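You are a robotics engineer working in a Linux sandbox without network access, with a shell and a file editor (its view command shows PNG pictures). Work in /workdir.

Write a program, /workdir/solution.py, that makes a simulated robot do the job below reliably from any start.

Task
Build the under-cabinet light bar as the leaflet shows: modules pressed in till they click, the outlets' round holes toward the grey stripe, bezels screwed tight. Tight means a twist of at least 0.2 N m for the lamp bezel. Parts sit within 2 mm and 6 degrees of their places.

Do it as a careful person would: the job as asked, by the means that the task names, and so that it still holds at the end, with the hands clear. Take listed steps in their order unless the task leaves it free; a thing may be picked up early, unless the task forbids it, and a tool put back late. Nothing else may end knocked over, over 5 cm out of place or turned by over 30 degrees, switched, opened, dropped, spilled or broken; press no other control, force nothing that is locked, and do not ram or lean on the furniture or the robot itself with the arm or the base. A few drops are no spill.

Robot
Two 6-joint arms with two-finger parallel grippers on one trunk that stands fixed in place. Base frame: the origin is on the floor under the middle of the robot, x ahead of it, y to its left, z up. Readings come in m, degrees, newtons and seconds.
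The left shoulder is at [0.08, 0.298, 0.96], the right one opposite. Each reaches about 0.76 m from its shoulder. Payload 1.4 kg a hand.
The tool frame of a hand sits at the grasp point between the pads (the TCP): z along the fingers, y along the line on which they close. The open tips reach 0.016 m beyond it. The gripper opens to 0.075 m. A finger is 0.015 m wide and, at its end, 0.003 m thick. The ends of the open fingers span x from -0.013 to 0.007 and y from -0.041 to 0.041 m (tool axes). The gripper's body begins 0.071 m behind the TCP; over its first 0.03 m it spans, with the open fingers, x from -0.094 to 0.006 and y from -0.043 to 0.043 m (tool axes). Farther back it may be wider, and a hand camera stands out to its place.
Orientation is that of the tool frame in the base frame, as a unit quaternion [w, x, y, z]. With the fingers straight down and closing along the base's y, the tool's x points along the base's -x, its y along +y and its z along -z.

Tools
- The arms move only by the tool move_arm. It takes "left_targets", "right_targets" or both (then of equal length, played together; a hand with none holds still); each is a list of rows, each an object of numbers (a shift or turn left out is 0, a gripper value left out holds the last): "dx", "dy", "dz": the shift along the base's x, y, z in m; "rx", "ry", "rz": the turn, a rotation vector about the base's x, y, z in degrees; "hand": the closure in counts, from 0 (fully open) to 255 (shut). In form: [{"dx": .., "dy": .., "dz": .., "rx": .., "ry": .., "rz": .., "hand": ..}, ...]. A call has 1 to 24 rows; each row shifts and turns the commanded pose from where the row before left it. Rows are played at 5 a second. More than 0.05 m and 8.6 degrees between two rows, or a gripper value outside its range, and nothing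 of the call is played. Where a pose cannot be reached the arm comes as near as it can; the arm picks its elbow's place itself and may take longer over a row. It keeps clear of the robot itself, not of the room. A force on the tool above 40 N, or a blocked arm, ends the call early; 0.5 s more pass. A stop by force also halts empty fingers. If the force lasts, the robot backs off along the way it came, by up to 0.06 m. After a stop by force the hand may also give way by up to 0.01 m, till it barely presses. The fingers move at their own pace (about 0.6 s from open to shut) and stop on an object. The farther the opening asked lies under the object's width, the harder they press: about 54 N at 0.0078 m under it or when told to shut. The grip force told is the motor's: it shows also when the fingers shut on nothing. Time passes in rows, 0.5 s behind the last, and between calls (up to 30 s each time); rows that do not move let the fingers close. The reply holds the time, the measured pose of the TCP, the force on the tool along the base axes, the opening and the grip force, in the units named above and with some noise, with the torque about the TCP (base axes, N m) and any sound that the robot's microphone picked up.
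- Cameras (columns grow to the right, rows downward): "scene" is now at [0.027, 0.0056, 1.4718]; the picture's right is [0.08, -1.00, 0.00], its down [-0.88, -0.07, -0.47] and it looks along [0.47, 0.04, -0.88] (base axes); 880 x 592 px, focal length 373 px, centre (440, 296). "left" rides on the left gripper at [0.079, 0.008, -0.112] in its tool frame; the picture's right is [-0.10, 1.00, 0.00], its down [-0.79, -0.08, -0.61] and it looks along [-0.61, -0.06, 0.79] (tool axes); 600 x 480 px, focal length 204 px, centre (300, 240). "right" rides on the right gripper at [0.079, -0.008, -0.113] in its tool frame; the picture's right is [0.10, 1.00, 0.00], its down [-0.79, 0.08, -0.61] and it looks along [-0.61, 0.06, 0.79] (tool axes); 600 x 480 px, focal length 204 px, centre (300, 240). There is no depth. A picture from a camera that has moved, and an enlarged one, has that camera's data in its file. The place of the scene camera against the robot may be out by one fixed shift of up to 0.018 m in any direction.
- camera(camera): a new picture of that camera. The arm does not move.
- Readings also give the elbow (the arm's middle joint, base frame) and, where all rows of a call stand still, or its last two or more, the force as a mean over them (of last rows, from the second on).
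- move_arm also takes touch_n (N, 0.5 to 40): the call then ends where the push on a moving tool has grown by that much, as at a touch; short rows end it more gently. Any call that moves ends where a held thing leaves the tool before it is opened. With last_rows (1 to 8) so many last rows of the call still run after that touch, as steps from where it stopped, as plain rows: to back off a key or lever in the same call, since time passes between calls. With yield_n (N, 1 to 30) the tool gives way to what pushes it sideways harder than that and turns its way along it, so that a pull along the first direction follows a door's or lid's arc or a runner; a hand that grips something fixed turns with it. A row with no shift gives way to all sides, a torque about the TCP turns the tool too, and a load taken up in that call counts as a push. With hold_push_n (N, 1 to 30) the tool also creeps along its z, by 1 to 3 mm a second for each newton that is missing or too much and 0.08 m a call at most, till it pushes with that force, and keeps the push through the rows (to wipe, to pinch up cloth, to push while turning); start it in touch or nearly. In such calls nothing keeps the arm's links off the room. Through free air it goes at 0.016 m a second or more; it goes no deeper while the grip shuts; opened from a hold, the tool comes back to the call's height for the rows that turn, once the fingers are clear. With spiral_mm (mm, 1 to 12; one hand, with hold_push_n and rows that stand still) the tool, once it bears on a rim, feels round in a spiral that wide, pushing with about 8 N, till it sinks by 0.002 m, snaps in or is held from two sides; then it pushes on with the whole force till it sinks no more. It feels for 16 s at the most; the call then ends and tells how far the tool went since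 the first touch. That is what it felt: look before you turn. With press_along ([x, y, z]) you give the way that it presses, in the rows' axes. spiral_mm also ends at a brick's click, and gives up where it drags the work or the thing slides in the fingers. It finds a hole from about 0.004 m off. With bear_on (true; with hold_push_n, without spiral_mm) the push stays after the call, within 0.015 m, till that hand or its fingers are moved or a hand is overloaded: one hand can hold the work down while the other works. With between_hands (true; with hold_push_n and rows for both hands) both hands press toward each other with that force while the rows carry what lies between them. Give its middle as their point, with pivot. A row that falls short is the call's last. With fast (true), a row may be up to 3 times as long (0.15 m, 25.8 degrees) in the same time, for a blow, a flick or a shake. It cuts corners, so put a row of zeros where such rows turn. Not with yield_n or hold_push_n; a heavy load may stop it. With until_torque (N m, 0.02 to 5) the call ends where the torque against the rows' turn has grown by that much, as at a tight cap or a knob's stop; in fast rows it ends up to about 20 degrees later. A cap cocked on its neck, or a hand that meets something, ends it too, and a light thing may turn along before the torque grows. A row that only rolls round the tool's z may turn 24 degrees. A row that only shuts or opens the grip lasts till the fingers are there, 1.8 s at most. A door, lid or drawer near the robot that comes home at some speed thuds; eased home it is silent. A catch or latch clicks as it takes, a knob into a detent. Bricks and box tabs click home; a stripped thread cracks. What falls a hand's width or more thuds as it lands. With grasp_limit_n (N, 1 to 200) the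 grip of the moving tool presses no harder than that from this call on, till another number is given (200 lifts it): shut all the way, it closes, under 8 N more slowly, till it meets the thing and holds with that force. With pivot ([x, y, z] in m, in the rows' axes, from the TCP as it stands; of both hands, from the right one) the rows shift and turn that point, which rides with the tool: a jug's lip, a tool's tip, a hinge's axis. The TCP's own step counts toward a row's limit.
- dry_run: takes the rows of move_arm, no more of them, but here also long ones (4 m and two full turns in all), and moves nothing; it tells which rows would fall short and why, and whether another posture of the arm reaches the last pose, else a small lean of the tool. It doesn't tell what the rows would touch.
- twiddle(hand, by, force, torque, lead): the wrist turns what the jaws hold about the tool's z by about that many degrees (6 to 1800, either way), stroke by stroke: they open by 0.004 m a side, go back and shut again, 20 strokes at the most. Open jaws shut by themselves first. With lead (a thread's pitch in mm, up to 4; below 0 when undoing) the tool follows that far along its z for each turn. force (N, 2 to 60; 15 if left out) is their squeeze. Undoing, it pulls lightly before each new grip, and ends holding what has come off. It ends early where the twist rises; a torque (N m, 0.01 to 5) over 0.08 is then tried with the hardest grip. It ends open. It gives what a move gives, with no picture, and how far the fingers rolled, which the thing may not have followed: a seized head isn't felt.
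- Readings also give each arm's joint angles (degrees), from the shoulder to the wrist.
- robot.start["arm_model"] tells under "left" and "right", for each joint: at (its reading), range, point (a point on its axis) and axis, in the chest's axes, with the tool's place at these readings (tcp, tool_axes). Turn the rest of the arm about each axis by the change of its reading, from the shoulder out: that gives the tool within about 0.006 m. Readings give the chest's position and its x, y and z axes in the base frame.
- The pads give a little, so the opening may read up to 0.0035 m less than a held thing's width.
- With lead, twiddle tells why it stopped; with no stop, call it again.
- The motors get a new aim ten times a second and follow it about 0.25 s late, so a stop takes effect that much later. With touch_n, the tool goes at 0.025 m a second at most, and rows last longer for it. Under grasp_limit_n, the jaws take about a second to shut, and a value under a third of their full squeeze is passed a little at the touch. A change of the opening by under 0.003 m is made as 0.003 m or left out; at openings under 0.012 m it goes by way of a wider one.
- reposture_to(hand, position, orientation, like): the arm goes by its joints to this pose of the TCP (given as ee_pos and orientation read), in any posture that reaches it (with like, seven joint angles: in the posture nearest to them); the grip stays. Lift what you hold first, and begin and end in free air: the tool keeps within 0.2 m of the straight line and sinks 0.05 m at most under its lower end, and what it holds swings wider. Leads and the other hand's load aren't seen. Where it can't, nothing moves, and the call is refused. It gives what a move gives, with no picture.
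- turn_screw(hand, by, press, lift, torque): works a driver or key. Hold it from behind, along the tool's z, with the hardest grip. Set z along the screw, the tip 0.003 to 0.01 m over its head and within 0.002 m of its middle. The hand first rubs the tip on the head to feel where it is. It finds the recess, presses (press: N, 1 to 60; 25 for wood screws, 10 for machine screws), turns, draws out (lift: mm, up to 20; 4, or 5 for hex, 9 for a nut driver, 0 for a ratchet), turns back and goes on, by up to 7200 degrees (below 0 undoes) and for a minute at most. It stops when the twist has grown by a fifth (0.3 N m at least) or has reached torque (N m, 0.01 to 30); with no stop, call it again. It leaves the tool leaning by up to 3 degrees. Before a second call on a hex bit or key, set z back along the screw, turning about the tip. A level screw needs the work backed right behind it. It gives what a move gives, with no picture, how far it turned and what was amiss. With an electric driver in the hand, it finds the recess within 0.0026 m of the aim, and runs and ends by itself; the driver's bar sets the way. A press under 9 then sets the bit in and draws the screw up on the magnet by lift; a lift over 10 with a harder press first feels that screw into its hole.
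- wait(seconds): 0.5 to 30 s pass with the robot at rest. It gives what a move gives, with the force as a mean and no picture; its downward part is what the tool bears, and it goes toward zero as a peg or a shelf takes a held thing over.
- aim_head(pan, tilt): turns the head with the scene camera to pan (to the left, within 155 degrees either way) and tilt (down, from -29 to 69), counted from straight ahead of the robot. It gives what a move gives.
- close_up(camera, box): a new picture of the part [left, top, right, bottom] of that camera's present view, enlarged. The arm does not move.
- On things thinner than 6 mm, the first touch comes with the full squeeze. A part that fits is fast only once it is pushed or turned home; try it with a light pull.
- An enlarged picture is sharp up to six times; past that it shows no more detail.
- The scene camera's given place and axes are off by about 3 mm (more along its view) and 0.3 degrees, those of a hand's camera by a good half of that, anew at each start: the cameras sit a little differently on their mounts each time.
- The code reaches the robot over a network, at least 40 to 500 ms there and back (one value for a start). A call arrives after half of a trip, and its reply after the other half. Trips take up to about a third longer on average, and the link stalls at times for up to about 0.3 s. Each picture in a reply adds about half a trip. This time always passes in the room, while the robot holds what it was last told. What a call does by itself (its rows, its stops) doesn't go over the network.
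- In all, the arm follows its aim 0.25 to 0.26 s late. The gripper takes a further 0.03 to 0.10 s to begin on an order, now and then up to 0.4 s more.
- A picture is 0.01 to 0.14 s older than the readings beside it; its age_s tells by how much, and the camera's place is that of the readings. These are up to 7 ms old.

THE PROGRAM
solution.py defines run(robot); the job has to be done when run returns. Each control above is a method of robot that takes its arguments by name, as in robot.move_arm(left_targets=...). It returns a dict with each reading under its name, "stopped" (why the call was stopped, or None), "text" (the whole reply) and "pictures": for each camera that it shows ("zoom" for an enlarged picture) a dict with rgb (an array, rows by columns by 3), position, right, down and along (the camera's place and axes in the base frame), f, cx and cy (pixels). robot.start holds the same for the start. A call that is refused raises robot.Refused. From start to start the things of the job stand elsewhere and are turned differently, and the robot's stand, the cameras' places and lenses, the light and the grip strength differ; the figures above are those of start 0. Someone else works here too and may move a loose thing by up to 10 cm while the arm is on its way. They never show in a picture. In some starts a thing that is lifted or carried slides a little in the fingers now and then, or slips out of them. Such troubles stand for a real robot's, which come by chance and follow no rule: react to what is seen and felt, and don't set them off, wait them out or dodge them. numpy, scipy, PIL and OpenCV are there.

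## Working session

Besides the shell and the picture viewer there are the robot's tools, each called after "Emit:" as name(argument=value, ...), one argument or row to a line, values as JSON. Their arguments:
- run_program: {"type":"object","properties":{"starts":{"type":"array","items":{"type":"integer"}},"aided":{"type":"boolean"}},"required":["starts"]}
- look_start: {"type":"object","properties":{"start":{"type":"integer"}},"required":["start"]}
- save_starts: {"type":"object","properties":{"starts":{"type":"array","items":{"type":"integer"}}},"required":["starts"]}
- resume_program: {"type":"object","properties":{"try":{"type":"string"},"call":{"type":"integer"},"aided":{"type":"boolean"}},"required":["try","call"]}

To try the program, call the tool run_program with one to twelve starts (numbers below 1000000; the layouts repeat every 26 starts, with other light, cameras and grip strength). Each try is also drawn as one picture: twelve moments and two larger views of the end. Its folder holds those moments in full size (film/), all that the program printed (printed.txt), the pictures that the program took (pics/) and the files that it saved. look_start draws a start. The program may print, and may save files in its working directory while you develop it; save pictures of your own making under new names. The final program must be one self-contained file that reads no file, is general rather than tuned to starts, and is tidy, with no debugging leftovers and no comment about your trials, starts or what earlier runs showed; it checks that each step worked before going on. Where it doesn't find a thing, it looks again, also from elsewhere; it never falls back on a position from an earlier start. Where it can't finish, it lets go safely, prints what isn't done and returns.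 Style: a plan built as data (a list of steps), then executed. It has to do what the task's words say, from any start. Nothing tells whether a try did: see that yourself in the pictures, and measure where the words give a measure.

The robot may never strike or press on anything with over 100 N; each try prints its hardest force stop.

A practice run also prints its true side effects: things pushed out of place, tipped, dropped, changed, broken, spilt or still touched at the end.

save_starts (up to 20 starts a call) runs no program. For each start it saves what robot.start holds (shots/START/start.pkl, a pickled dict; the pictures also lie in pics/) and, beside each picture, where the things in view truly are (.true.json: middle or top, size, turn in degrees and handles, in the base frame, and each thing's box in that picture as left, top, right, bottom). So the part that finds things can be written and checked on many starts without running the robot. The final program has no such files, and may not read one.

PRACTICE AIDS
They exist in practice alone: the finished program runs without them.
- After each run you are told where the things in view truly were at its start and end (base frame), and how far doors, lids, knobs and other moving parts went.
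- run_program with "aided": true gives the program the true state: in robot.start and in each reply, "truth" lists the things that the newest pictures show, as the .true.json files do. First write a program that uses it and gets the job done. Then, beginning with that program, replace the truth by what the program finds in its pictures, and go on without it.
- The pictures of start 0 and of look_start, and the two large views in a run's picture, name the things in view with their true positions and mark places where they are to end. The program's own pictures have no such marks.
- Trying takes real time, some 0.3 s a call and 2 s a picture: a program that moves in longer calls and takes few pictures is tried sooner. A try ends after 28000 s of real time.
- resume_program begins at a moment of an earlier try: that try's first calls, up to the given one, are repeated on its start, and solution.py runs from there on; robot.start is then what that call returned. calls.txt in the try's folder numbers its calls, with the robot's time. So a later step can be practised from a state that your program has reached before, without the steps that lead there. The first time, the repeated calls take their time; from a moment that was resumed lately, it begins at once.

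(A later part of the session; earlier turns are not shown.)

```bash
cd /workdir; grep -n "=====\|press\|heard\|sits\|in?\|\*\*\|: the\|NO CL\|Trouble" runs/028_start0/out.txt | cut -c1-130 | awk -F: '{$1="";print}' ; echo; tail -50 runs/028_start1/out.txt | cut -c1-170
```

```text
    2   ** left joints allow a turn about the tool's z of  [120.0, -120.0]
    2   ** right joints allow a turn about the tool's z of  [120.0, -120.0]
    4   ** left joints allow a turn about the tool's z of  [130.0, -110.0]
    4   ** right joints allow a turn about the tool's z of  [110.0, -130.0]
    7   ** left joints allow a turn about the tool's z of  [110.0, -120.0]
    7   ** right joints allow a turn about the tool's z of  [120.0, -120.0]
   10   ** left joints allow a turn about the tool's z of  [180.0, -60.0]
   10   ** right joints allow a turn about the tool's z of  [60.0, -180.0]
   13   ** left joints allow a turn about the tool's z of  [40.0, -200.0]
   13   ** right joints allow a turn about the tool's z of  [190.0, -40.0]
   16   ** left joints allow a turn about the tool's z of  [120.0, -130.0]
   16   ** right joints allow a turn about the tool's z of  [120.0, -120.0]
   19   ** left joints allow a turn about the tool's z of  [120.0, -120.0]
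   19   ** right joints allow a turn about the tool's z of  [120.0, -120.0]
   22   ** left joints allow a turn about the tool's z of  [120.0, -120.0]
   22   ** right joints allow a turn about the tool's z of  [120.0, -120.0]
   29 ===== left end cover
   30   ** left joints allow a turn about the tool's z of  [120.0, -120.0]
   31   ** left joints allow a turn about the tool's z of  [90.0, -150.0]
   34   ** left joints allow a turn about the tool's z of  [90.0, -150.0]
   35   ** left joints allow a turn about the tool's z of  [90.0, -150.0]
   37   ** left joints allow a turn about the tool's z of  [90.0, -150.0]
   38   ** left joints allow a turn about the tool's z of  [90.0, -150.0]
   40   ** left joints allow a turn about the tool's z of  [220.0, -30.0]
   42   ** left joints allow a turn about the tool's z of  [220.0, -30.0]
   43   ** left joints allow a turn about the tool's z of  [220.0, -30.0]
   44   ** left joints allow a turn about the tool's z of  [220.0, -30.0]
   45   ** left joints allow a turn about the tool's z of  [220.0, -30.0]
   46   ** left joints allow a turn about the tool's z of  [220.0, -30.0]
   47   ** left joints allow a turn about the tool's z of  [220.0, -30.0]
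   48   ** left joints allow a turn about the tool's z of  [60.0, -190.0]
   49   ** left joints allow a turn about the tool's z of  [30.0, -210.0]
   50   ** left joints allow a turn about the tool's z of  [30.0, -210.0]
   53   ** left joints allow a turn about the tool's z of  [30.0, -210.0]
   54   ** left joints allow a turn about the tool's z of  [30.0, -210.0]
   56   ** left joints allow a turn about the tool's z of  [30.0, -210.0]
   57   ** left joints allow a turn about the tool's z of  [30.0, -210.0]
   59   ** left joints allow a turn about the tool's z of  [40.0, -210.0]
   60   ** left joints allow a turn about the tool's z of  [110.0, -120.0]
   61   ** left joints allow a turn about the tool's z of  [110.0, -120.0]
   64   ** left joints allow a turn about the tool's z of  [110.0, -120.0]
   65   ** left joints allow a turn about the tool's z of  [110.0, -120.0]
   66   ** left joints allow a turn about the tool's z of  [110.0, -120.0]
   67   ** left joints allow a turn about the tool's z of  [110.0, -120.0]
   68   ** left joints allow a turn about the tool's z of  [110.0, -120.0]
   69   ** left joints allow a turn about the tool's z of  [110.0, -120.0]
   70   ** left joints allow a turn about the tool's z of  [110.0, -120.0]
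   71   ** left joints allow a turn about the tool's z of  [110.0, -120.0]
   72   ** left joints allow a turn about the tool's z of  [110.0, -120.0]
   74   in? [-1.3  0.2 11.9  0.1 -0.5 -0.1]
   75   ** left joints allow a turn about the tool's z of  [110.0, -120.0]
   76   ** left joints allow a turn about the tool's z of  [110.0, -120.0]
   77   ** left joints allow a turn about the tool's z of  [110.0, -120.0]
   78   ** left joints allow a turn about the tool's z of  [110.0, -120.0]
   80   sits [-0.1  0.2 -0.3  1.8 -0.2  0.4]
   80 ===== right end cover
   81   ** left joints allow a turn about the tool's z of  [120.0, -120.0]
   82   ** right joints allow a turn about the tool's z of  [50.0, -60.0]
   85   ** right joints allow a turn about the tool's z of  [50.0, -40.0]
   86   ** right joints allow a turn about the tool's z of  [50.0, -30.0]
   88   ** right joints allow a turn about the tool's z of  [50.0, -40.0]
   89   ** right joints allow a turn about the tool's z of  [50.0, -40.0]
   90   ** right joints allow a turn about the tool's z of  [50.0, -40.0]
   91   ** right joints allow a turn about the tool's z of  [50.0, -40.0]
   92   ** right joints allow a turn about the tool's z of  [50.0, -40.0]
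   93   ** right joints allow a turn about the tool's z of  [50.0, -40.0]
   94   ** right joints allow a turn about the tool's z of  [50.0, -30.0]
   97   ** right joints allow a turn about the tool's z of  [50.0, -10.0]
   98   ** right joints allow a turn about the tool's z of  [20.0, -220.0]
   99   ** right joints allow a turn about the tool's z of  [20.0, -220.0]
  101   ** right joints allow a turn about the tool's z of  [20.0, -220.0]
  102   ** right joints allow a turn about the tool's z of  [20.0, -220.0]
  103   ** right joints allow a turn about the tool's z of  [20.0, -220.0]
  104   ** right joints allow a turn about the tool's z of  [20.0, -220.0]
  105   ** right joints allow a turn about the tool's z of  [20.0, -220.0]
  106   ** right joints allow a turn about the tool's z of  [20.0, -220.0]
  107   ** right joints allow a turn about the tool's z of  [180.0, -60.0]
  108   ** right joints allow a turn about the tool's z of  [220.0, -20.0]
  109   ** right joints allow a turn about the tool's z of  [220.0, -20.0]
  112   ** right joints allow a turn about the tool's z of  [210.0, -30.0]
  113   ** right joints allow a turn about the tool's z of  [210.0, -30.0]
  115   ** right joints allow a turn about the tool's z of  [210.0, -30.0]
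  116   ** right joints allow a turn about the tool's z of  [210.0, -30.0]
  118   ** right joints allow a turn about the tool's z of  [210.0, -30.0]
  119   ** right joints allow a turn about the tool's z of  [90.0, -150.0]
  120   ** right joints allow a turn about the tool's z of  [90.0, -150.0]
  123   ** right joints allow a turn about the tool's z of  [90.0, -150.0]
  124   ** right joints allow a turn about the tool's z of  [90.0, -150.0]
  125   ** right joints allow a turn about the tool's z of  [90.0, -150.0]
  126   ** right joints allow a turn about the tool's z of  [90.0, -150.0]
  127   ** right joints allow a turn about the tool's z of  [90.0, -150.0]
  128   ** right joints allow a turn about the tool's z of  [90.0, -150.0]
  129   ** right joints allow a turn about the tool's z of  [90.0, -150.0]
  130   ** right joints allow a turn about the tool's z of  [90.0, -150.0]
  131   ** right joints allow a turn about the tool's z of  [90.0, -150.0]
  133   in? [0.4 0.7 9.1 1.9 0.8 0.3]
  134   ** right joints allow a turn about the tool's z of  [90.0, -150.0]
  135   ** right joints allow a turn about the tool's z of  [90.0, -150.0]
  136   ** right joints allow a turn about the tool's z of  [90.0, -150.0]
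  137   ** right joints allow a turn about the tool's z of  [90.0, -150.0]
  139   sits [ 0.2  0.8  1.4  1.4 -0.7 -0.1]
  140   ** right joints allow a turn about the tool's z of  [90.0, -150.0]
  141   ** right joints allow a turn about the tool's z of  [90.0, -140.0]
  144   ** right joints allow a turn about the tool's z of  [90.0, -140.0]
  145   ** right joints allow a turn about the tool's z of  [90.0, -150.0]
  146   ** right joints allow a turn about the tool's z of  [90.0, -150.0]
  147   ** right joints allow a turn about the tool's z of  [90.0, -150.0]
  148   ** right joints allow a turn about the tool's z of  [90.0, -150.0]
  149   ** right joints allow a turn about the tool's z of  [90.0, -150.0]
  149   press 8 [-5.7, -1.1, 9.0] [-1.8 -0.3 -0.6] False
  150   ** right joints allow a turn about the tool's z of  [90.0, -150.0]
  150   press 12 [0.7, 0.7, 14.3] [-1.8 -0.7 -1.5] False
  151   ** right joints allow a turn about the tool's z of  [90.0, -150.0]
  151   press 16 [4.1, 2.5, 18.7] [-1.7 -0.9 -2.6] False
  152   ** right joints allow a turn about the tool's z of  [90.0, -150.0]
  152   press 20 [0.6, 0.6, 21.1] [-1.9 -0.6 -3.5] False
  153   ** right joints allow a turn about the tool's z of  [90.0, -150.0]
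  153   press 23 [-2.5, -1.4, 23.9] [-2.5 -0.7 -4.1] False
  154   ** right joints allow a turn about the tool's z of  [90.0, -150.0]
  154   press 26 [-1.0, -0.8, 26.2] [-3.6 -1.9 -6.2] False
  155   ** right joints allow a turn about the tool's z of  [90.0, -150.0]
  155   press 29 [-0.4, 0.6, 28.8] [-4.9 -2.1 -9.3] False
  156   ** right joints allow a turn about the tool's z of  [90.0, -150.0]
  156   ** stopped in row 4 (right hand)  the arm was blocked (hand on something outside); the commanded pose is now the measur
  156   press stopped 32 stopped in row 4 (right hand)  the arm was blocked (hand on something outside); the commanded pose is 
  157   ** right joints allow a turn about the tool's z of  [90.0, -150.0]
  158   ** right joints allow a turn about the tool's z of  [90.0, -150.0]
  160   sits [ 0.  -0.1  3.9 -0.6  0.8 -0.1]
  160 ===== first outlet
  161   ** right joints allow a turn about the tool's z of  [90.0, -150.0]
  162   ** right joints allow a turn about the tool's z of  [120.0, -120.0]
  163   ** left joints allow a turn about the tool's z of  [120.0, -120.0]
  164   ** left joints allow a turn about the tool's z of  [120.0, -120.0]
  165   ** left joints allow a turn about the tool's z of  [120.0, -120.0]
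  168   ** left joints allow a turn about the tool's z of  [120.0, -120.0]
  169   ** left joints allow a turn about the tool's z of  [130.0, -100.0]
  172   ** left joints allow a turn about the tool's z of  [130.0, -100.0]
  173   ** left joints allow a turn about the tool's z of  [130.0, -100.0]
  175   ** left joints allow a turn about the tool's z of  [130.0, -100.0]
  176   ** left joints allow a turn about the tool's z of  [130.0, -100.0]
  178   ** left joints allow a turn about the tool's z of  [130.0, -100.0]
  179   ** left joints allow a turn about the tool's z of  [130.0, -110.0]
  180   ** left joints allow a turn about the tool's z of  [130.0, -110.0]
  183   ** left joints allow a turn about the tool's z of  [130.0, -110.0]
  184   ** left joints allow a turn about the tool's z of  [130.0, -110.0]
  185   ** left joints allow a turn about the tool's z of  [130.0, -110.0]
  186   ** left joints allow a turn about the tool's z of  [130.0, -110.0]
  187   ** left joints allow a turn about the tool's z of  [130.0, -110.0]
  188   ** left joints allow a turn about the tool's z of  [130.0, -110.0]
  189   ** left joints allow a turn about the tool's z of  [130.0, -110.0]
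  190   ** left joints allow a turn about the tool's z of  [130.0, -110.0]
  191   ** left joints allow a turn about the tool's z of  [130.0, -110.0]
  193   in? [-1.2 -0.4  0.8 -0.3 -0.1 -0.1]
  194   ** left joints allow a turn about the tool's z of  [130.0, -110.0]
  194   press 8 [0.3, 0.3, 9.5] [-0.1 -0.  -1.4] False
  195   ** left joints allow a turn about the tool's z of  [130.0, -110.0]
  195   press 12 [0.1, 0.1, 13.1] [-0.9 -0.  -2. ] False
  196   ** left joints allow a turn about the tool's z of  [130.0, -110.0]
  196   press 16 [-0.4, 0.4, 16.6] [-2.1  0.3 -3.1] False
  197   ** left joints allow a turn about the tool's z of  [130.0, -110.0]
  197   ** heard  snap
  197   press 20 [-1.6, 1.0, 20.4] [-3.9  0.5 -5. ] True
  198   ** left joints allow a turn about the tool's z of  [130.0, -110.0]
  199   ** left joints allow a turn about the tool's z of  [130.0, -110.0]
  200   ** left joints allow a turn about the tool's z of  [130.0, -110.0]
  201   ** left joints allow a turn about the tool's z of  [130.0, -110.0]
  203   sits [-0.5  0.1 -0.6  0.2 -0.3 -0.3]
  203 ===== second outlet
  204   ** left joints allow a turn about the tool's z of  [120.0, -120.0]
  205   ** right joints allow a turn about the tool's z of  [120.0, -120.0]
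  206   ** right joints allow a turn about the tool's z of  [90.0, -150.0]
  209   ** right joints allow a turn about the tool's z of  [80.0, -150.0]
  210   ** right joints allow a turn about the tool's z of  [80.0, -150.0]
  212   ** right joints allow a turn about the tool's z of  [90.0, -150.0]
  213   ** right joints allow a turn about the tool's z of  [90.0, -150.0]
  214   ** right joints allow a turn about the tool's z of  [90.0, -150.0]
  215   ** right joints allow a turn about the tool's z of  [90.0, -150.0]
  216   ** right joints allow a turn about the tool's z of  [90.0, -150.0]
  217   ** right joints allow a turn about the tool's z of  [90.0, -150.0]
  219   ** right joints allow a turn about the tool's z of  [70.0, -170.0]
  221   ** right joints allow a turn about the tool's z of  [70.0, -170.0]
  222   ** right joints allow a turn about the tool's z of  [70.0, -170.0]
  223   ** right joints allow a turn about the tool's z of  [70.0, -170.0]
  224   ** right joints allow a turn about the tool's z of  [70.0, -170.0]
  225   ** right joints allow a turn about the tool's z of  [70.0, -170.0]
  226   ** right joints allow a turn about the tool's z of  [70.0, -170.0]
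  227   ** right joints allow a turn about the tool's z of  [120.0, -120.0]
  228   ** left joints allow a turn about the tool's z of  [120.0, -120.0]
  229   ** left joints allow a turn about the tool's z of  [150.0, -90.0]
  230   ** left joints allow a turn about the tool's z of  [160.0, -80.0]
  233   ** left joints allow a turn about the tool's z of  [160.0, -80.0]
  234   ** left joints allow a turn about the tool's z of  [160.0, -80.0]
  236   ** left joints allow a turn about the tool's z of  [150.0, -80.0]
  237   ** left joints allow a turn about the tool's z of  [150.0, -80.0]
  238   ** left joints allow a turn about the tool's z of  [160.0, -80.0]
  239   ** left joints allow a turn about the tool's z of  [160.0, -80.0]
  240   ** left joints allow a turn about the tool's z of  [160.0, -80.0]
  241   ** left joints allow a turn about the tool's z of  [160.0, -80.0]
  243   ** left joints allow a turn about the tool's z of  [120.0, -120.0]
  245   ** left joints allow a turn about the tool's z of  [120.0, -120.0]
  246   ** left joints allow a turn about the tool's z of  [120.0, -120.0]
  247   ** left joints allow a turn about the tool's z of  [120.0, -120.0]
  248   ** left joints allow a turn about the tool's z of  [120.0, -120.0]
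  249   ** left joints allow a turn about the tool's z of  [120.0, -120.0]
  250   ** left joints allow a turn about the tool's z of  [120.0, -120.0]
  253   ** left joints allow a turn about the tool's z of  [120.0, -120.0]
  254   ** left joints allow a turn about the tool's z of  [120.0, -120.0]
  256   ** left joints allow a turn about the tool's z of  [120.0, -120.0]
  257   ** left joints allow a turn about the tool's z of  [120.0, -120.0]
  259   ** left joints allow a turn about the tool's z of  [120.0, -120.0]
  260   ** left joints allow a turn about the tool's z of  [40.0, -30.0]
  261   ** left joints allow a turn about the tool's z of  [40.0, -40.0]
  264   ** left joints allow a turn about the tool's z of  [40.0, -50.0]
  265   ** left joints allow a turn about the tool's z of  [40.0, -60.0]
  266   ** left joints allow a turn about the tool's z of  [40.0, -200.0]
  267   ** left joints allow a turn about the tool's z of  [40.0, -40.0]
  268   ** left joints allow a turn about the tool's z of  [40.0, -40.0]
  269   ** left joints allow a turn about the tool's z of  [40.0, -40.0]
  270   ** left joints allow a turn about the tool's z of  [40.0, -200.0]
  271   ** left joints allow a turn about the tool's z of  [40.0, -200.0]
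  272   ** left joints allow a turn about the tool's z of  [40.0, -200.0]
  274   in? [ 0.2  0.4  0.5 -0.7 -0.5 -0.3]
  275   ** left joints allow a turn about the tool's z of  [40.0, -200.0]
  275   press 8 [3.6, -0.4, 11.6] [-0.2 -0.6 -1.8] False
  276   ** left joints allow a turn about the tool's z of  [40.0, -200.0]
  276   press 12 [5.2, -1.1, 15.9] [-0.5  0.1 -2.9] False
  277   ** left joints allow a turn about the tool's z of  [40.0, -200.0]
  277   ** heard  snap
  277   press 16 [0.9, 0.0, 18.2] [-1.3 -0.  -4.3] True
  278   ** left joints allow a turn about the tool's z of  [40.0, -200.0]
  279   ** left joints allow a turn about the tool's z of  [40.0, -200.0]
  280   ** left joints allow a turn about the tool's z of  [40.0, -200.0]
  281   ** left joints allow a turn about the tool's z of  [40.0, -200.0]
  283   sits [ 0.1  0.6 -0.9 -0.3 -0.  -0.1]
  283 ===== USB module
  284   ** left joints allow a turn about the tool's z of  [40.0, -200.0]
  285   ** left joints allow a turn about the tool's z of  [80.0, -160.0]
  288   ** left joints allow a turn about the tool's z of  [90.0, -150.0]
  289   ** left joints allow a turn about the tool's z of  [90.0, -150.0]
  291   ** left joints allow a turn about the tool's z of  [90.0, -150.0]
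  292   ** left joints allow a turn about the tool's z of  [80.0, -150.0]
  293   ** left joints allow a turn about the tool's z of  [80.0, -150.0]
  294   ** left joints allow a turn about the tool's z of  [80.0, -150.0]
  296   ** left joints allow a turn about the tool's z of  [80.0, -160.0]
  297   ** left joints allow a turn about the tool's z of  [150.0, -90.0]
  300   ** left joints allow a turn about the tool's z of  [150.0, -90.0]
  301   ** left joints allow a turn about the tool's z of  [150.0, -90.0]
  302   ** left joints allow a turn about the tool's z of  [150.0, -90.0]
  303   ** left joints allow a turn about the tool's z of  [150.0, -90.0]
  304   ** left joints allow a turn about the tool's z of  [150.0, -90.0]
  305   ** left joints allow a turn about the tool's z of  [150.0, -90.0]
  306   ** left joints allow a turn about the tool's z of  [150.0, -90.0]
  307   ** left joints allow a turn about the tool's z of  [150.0, -90.0]
  309   in? [-1.9  0.   0.4 -1.   0.   0. ]
  310   ** left joints allow a turn about the tool's z of  [150.0, -90.0]
  310   press 8 [2.6, -1.5, 11.0] [ 0.7  0.3 -2.1] False
  311   ** left joints allow a turn about the tool's z of  [150.0, -90.0]
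  311   press 12 [3.5, -1.5, 16.0] [ 0.6  0.6 -3.3] False
  312   ** left joints allow a turn about the tool's z of  [150.0, -90.0]
  312   ** heard  snap
  312   press 16 [1.2, 0.5, 18.1] [-1.2  0.9 -5. ] True
  313   ** left joints allow a turn about the tool's z of  [150.0, -90.0]
  314   ** left joints allow a turn about the tool's z of  [150.0, -90.0]
  315   ** left joints allow a turn about the tool's z of  [150.0, -90.0]
  316   ** left joints allow a turn about the tool's z of  [150.0, -90.0]
  318   sits [-0.1  0.  -0.1  0.2 -0.9 -0.3]
  318 ===== switch
  319   ** left joints allow a turn about the tool's z of  [120.0, -120.0]
  320   ** left joints allow a turn about the tool's z of  [120.0, -120.0]
  321   ** right joints allow a turn about the tool's z of  [90.0, -150.0]
  322   ** right joints allow a turn about the tool's z of  [80.0, -20.0]
  325   ** right joints allow a turn about the tool's z of  [80.0, -40.0]
  326   ** right joints allow a turn about the tool's z of  [80.0, -40.0]
  327   ** right joints allow a turn about the tool's z of  [80.0, -30.0]
  328   ** right joints allow a turn about the tool's z of  [80.0, -40.0]
  330   ** right joints allow a turn about the tool's z of  [80.0, -40.0]
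  331   ** right joints allow a turn about the tool's z of  [80.0, -40.0]
  332   ** right joints allow a turn about the tool's z of  [80.0, -30.0]
  334   ** right joints allow a turn about the tool's z of  [80.0, -10.0]
  335   ** right joints allow a turn about the tool's z of  [80.0, -150.0]
  338   ** right joints allow a turn about the tool's z of  [80.0, -150.0]
  339   ** right joints allow a turn about the tool's z of  [90.0, -150.0]
  340   ** right joints allow a turn about the tool's z of  [80.0, -150.0]
  341   ** right joints allow a turn about the tool's z of  [80.0, -150.0]
  342   ** right joints allow a turn about the tool's z of  [80.0, -150.0]
  343   ** right joints allow a turn about the tool's z of  [80.0, -150.0]
  344   ** right joints allow a turn about the tool's z of  [80.0, -150.0]
  345   ** right joints allow a turn about the tool's z of  [80.0, -150.0]
  346   ** right joints allow a turn about the tool's z of  [80.0, -150.0]
  347   ** right joints allow a turn about the tool's z of  [80.0, -150.0]
  348   ** right joints allow a turn about the tool's z of  [80.0, -150.0]
  350   in? [-0.6 -0.   1.1  0.6 -0.3  0.8]
  351   ** right joints allow a turn about the tool's z of  [80.0, -150.0]
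  351   press 8 [1.7, 2.1, 8.7] [-0.3  0.3 -1.4] False
  352   ** right joints allow a turn about the tool's z of  [80.0, -150.0]
  352   press 12 [0.7, 3.9, 12.7] [-1.3 -0.2 -3.3] False
  353   ** right joints allow a turn about the tool's z of  [80.0, -150.0]
  353   ** stopped in row 4 (right hand)  the arm was blocked; the commanded pose is now the measured one
  353   press stopped 16 stopped in row 4 (right hand)  the arm was blocked; the commanded pose is now the measured one False
  354   ** right joints allow a turn about the tool's z of  [80.0, -150.0]
  355   ** right joints allow a turn about the tool's z of  [80.0, -150.0]
  356   ** right joints allow a turn about the tool's z of  [80.0, -150.0]
  358   sits [-0.4  0.5  1.1  0.  -0.2 -0.1]
  359   ** right joints allow a turn about the tool's z of  [80.0, -150.0]
  360   ** right joints allow a turn about the tool's z of  [80.0, -150.0]
  361   ** right joints allow a turn about the tool's z of  [80.0, -160.0]
  362   ** right joints allow a turn about the tool's z of  [80.0, -160.0]
  365   ** right joints allow a turn about the tool's z of  [80.0, -160.0]
  366   ** right joints allow a turn about the tool's z of  [80.0, -160.0]
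  367   ** right joints allow a turn about the tool's z of  [80.0, -160.0]
  368   ** right joints allow a turn about the tool's z of  [80.0, -160.0]
  369   ** right joints allow a turn about the tool's z of  [80.0, -160.0]
  369   press 8 [1.8, 2.2, 11.5] [-0.5  0.1 -0.7] False
  370   ** right joints allow a turn about the tool's z of  [80.0, -160.0]
  370   press 12 [2.5, 1.1, 14.5] [-1.1  0.3 -2.1] False
  371   ** right joints allow a turn about the tool's z of  [80.0, -160.0]
  371   press 16 [0.6, 1.1, 18.0] [-2.5 -0.2 -3.8] False
  372   ** right joints allow a turn about the tool's z of  [80.0, -160.0]
  372   ** heard  snap
  372   press 20 [-2.6, -0.9, 21.0] [-2.9 -1.6 -6. ] True
  373   ** right joints allow a turn about the tool's z of  [80.0, -160.0]
  374   ** right joints allow a turn about the tool's z of  [80.0, -160.0]
  374 ===== left lamp
  375   ** right joints allow a turn about the tool's z of  [120.0, -130.0]
  376   ** right joints allow a turn about the tool's z of  [120.0, -120.0]
  377   ** left joints allow a turn about the tool's z of  [120.0, -120.0]
  378   ** left joints allow a turn about the tool's z of  [120.0, -120.0]
  381   ** left joints allow a turn about the tool's z of  [120.0, -120.0]
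  382   ** left joints allow a turn about the tool's z of  [120.0, -120.0]
  384   ** left joints allow a turn about the tool's z of  [120.0, -120.0]
  385   ** left joints allow a turn about the tool's z of  [120.0, -120.0]
  386   ** left joints allow a turn about the tool's z of  [120.0, -120.0]
  387   ** left joints allow a turn about the tool's z of  [120.0, -120.0]
  388   ** left joints allow a turn about the tool's z of  [120.0, -120.0]
  389   ** left joints allow a turn about the tool's z of  [120.0, -120.0]
  391   ** left joints allow a turn about the tool's z of  [120.0, -120.0]
  392   ** left joints allow a turn about the tool's z of  [120.0, -120.0]
  393   ** left joints allow a turn about the tool's z of  [120.0, -120.0]
  396   ** left joints allow a turn about the tool's z of  [120.0, -120.0]
  397   ** left joints allow a turn about the tool's z of  [120.0, -120.0]
  398   ** left joints allow a turn about the tool's z of  [120.0, -120.0]
  399   ** left joints allow a turn about the tool's z of  [120.0, -120.0]
  400   ** left joints allow a turn about the tool's z of  [120.0, -120.0]
  401   ** left joints allow a turn about the tool's z of  [120.0, -120.0]
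  402   ** left joints allow a turn about the tool's z of  [120.0, -120.0]
  403   ** left joints allow a turn about the tool's z of  [120.0, -120.0]
  404   ** left joints allow a turn about the tool's z of  [120.0, -120.0]
  406   in? [-0.   0.7  3.4  0.1  0.   0.7]
  407   ** left joints allow a turn about the tool's z of  [120.0, -120.0]
  408   ** left joints allow a turn about the tool's z of  [120.0, -120.0]
  411   ** left joints allow a turn about the tool's z of  [120.0, -120.0]
  412   ** left joints allow a turn about the tool's z of  [120.0, -120.0]
  413   ** left joints allow a turn about the tool's z of  [120.0, -120.0]
  414   ** left joints allow a turn about the tool's z of  [120.0, -120.0]
  415   ** left joints allow a turn about the tool's z of  [120.0, -120.0]
  416   ** left joints allow a turn about the tool's z of  [120.0, -120.0]
  417   ** left joints allow a turn about the tool's z of  [120.0, -120.0]
  418   ** left joints allow a turn about the tool's z of  [120.0, -120.0]
  419   ** left joints allow a turn about the tool's z of  [120.0, -120.0]
  420   ** left joints allow a turn about the tool's z of  [120.0, -120.0]
  421   ** left joints allow a turn about the tool's z of  [120.0, -120.0]
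  422   ** left joints allow a turn about the tool's z of  [120.0, -120.0]
  424   in? [ 0.   0.2  3.  -0.1  0.4  0.4]
  425   ** left joints allow a turn about the tool's z of  [120.0, -120.0]
  425   press 8 [3.6, -1.1, 9.9] [-0.5 -0.1  1.3] False
  426   ** left joints allow a turn about the tool's z of  [120.0, -120.0]
  426   press 12 [3.9, -1.5, 15.5] [-0.7  0.2  0.7] False
  427   ** left joints allow a turn about the tool's z of  [120.0, -120.0]
  427   press 16 [0.7, -1.9, 15.7] [-1.4  0.4 -1.4] False
  428   ** left joints allow a turn about the tool's z of  [120.0, -120.0]
  428   ** heard  snap
  428   press 20 [0.5, -1.5, 19.2] [-1.6  0.5 -3.3] True
  429   ** left joints allow a turn about the tool's z of  [120.0, -120.0]
  430   ** left joints allow a turn about the tool's z of  [120.0, -120.0]
  431   ** left joints allow a turn about the tool's z of  [120.0, -120.0]
  432   ** left joints allow a turn about the tool's z of  [120.0, -120.0]
  434   sits [ 0.1  0.2 -0.  -0.1  0.1  0. ]

 516   dipped   [-3.8 -1.8  7.3  0.7  6.8  0.3] [ 0.  0. -3.] [1.6, 1.3, 5.1]
 517   ** left joints allow a turn about the tool's z of: [110.0, -120.0]
 517   slid     [-2.9 -1.8  7.2  0.8  7.4  0.3] [ 1.6 -0.2 -3. ] [-3.0, 1.8, 5.3]
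 518   ** left joints allow a turn about the tool's z of: [110.0, -120.0]
 518   slid     [-2.8 -1.9  7.3  0.8  7.3  0.3] [ 2.3 -0.4 -3. ] [-3.2, 1.4, 5.6]
 519   ** left joints allow a turn about the tool's z of: [110.0, -120.0]
 519   slid     [ 1.  -0.8  5.4  1.2  6.6  0.1] [ 3.  -0.5 -3. ] [-11.6, 2.8, 3.4]
 520   ** left joints allow a turn about the tool's z of: [120.0, -120.0]
 520   slid     [ 1.1 -2.3  5.5  1.   6.6  0.1] [ 2.  -3.1 -3. ] [3.9, 3.2, 6.5]
 521   ** left joints allow a turn about the tool's z of: [110.0, -120.0]
 521   slid     [ 1.3 -1.5  5.4  1.1  6.5  0.1] [ 4.1 -1.5 -3. ] [-11.0, 2.9, 4.8]
 522   ** left joints allow a turn about the tool's z of: [110.0, -120.0]
 522   righted  [ 0.6 -1.   3.8  0.3  0.2  0. ] [ 2.5 -0.9 -3. ] [5.6, 1.0, 8.2]
 523   ** left joints allow a turn about the tool's z of: [110.0, -120.0]
 523   sunk     [0.2 0.1 2.7 0.4 0.2 0.1] [ 0.  0. -4.] [7.2, -0.8, 9.2]
 524   ** left joints allow a turn about the tool's z of: [110.0, -120.0]
 524   sunk     [0.2 0.1 2.7 0.4 0.2 0.1] [ 0.  0. -4.] [6.1, -0.9, 8.8]
 525   ** left joints allow a turn about the tool's z of: [110.0, -120.0]
 527   look 0.80 [ 2.2  0.   1.2  0.6 -4.9 -0. ] bar 0.79 [522.9  85.5   1.6]
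 527   in? [ 0.3  0.3  3.5  0.2  1.2 -0. ]
 528   ** left joints allow a turn about the tool's z of: [110.0, -120.0]
left lamp: the lamp doesn't go into its seat
 529   ** left joints allow a turn about the tool's z of: [110.0, -120.0]
Traceback (most recent call last):
  File "/workdir/src/j_fitter.py", line 251, in carry_out
    return self.do(step)
           ~~~~~~~^^^^^^
  File "/workdir/src/j_fitter.py", line 230, in do
    step.fit(self, arm, step.kind, seat)
    ~~~~~~~~^^^^^^^^^^^^^^^^^^^^^^^^^^^^
  File "/workdir/src/j_fitter.py", line 165, in click_in
    self.insert(arm, kind, seat)
    ~~~~~~~~~~~^^^^^^^^^^^^^^^^^
  File "/workdir/src/j_fitter.py", line 102, in insert
    raise Trouble(f"the {kind} doesn't go into its seat")
<run_path>.Trouble: the lamp doesn't go into its seat

During handling of the above exception, another exception occurred:

Traceback (most recent call last):
  File "/workdir/dev/dbg.py", line 71, in full
    log('=====', step.name); c.carry_out(step); ckpt(c, str(k + 1))
                             ~~~~~~~~~~~^^^^^^
  File "/workdir/src/j_fitter.py", line 254, in carry_out
    self.recover()
    ~~~~~~~~~~~~^^
  File "/workdir/src/j_fitter.py", line 245, in recover
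    raise Trouble("holding")
<run_path>.Trouble: holding
```

```bash
cd /workdir; ls; ls src dev; wc -l src/*; ls runs | tail -20
```

```text
dev
pics
runs
shots
solution.py
src
start0
dev:
__pycache__
calib.py
dbg.py
exp.py
fit0.py
layouts.pkl
lib.py
load.py
rooms.pkl
sheet.py
show.sh
sub.py
t_count.py
t_plan.py
t_rooms.py
t_survey.py

src:
a_geometry.py
b_shapes.py
c_vision.py
d_tracker.py
e_arm.py
f_survey.py
g_planner.py
h_bench.py
i_handler.py
j_fitter.py
k_main.py
  149 src/a_geometry.py
  240 src/b_shapes.py
  101 src/c_vision.py
  195 src/d_tracker.py
  186 src/e_arm.py
  224 src/f_survey.py
  232 src/g_planner.py
  139 src/h_bench.py
  178 src/i_handler.py
  255 src/j_fitter.py
   16 src/k_main.py
 1915 total
015_start0
016_start0
017_start0
018_start0
019_start0
020_start0
021_start0
022_start0
023_start0
024_start0
025_start0
026_start0
026_start1
026_start2
026_start7
027_start0
028_start0
028_start1
028_start2
028_start7
```

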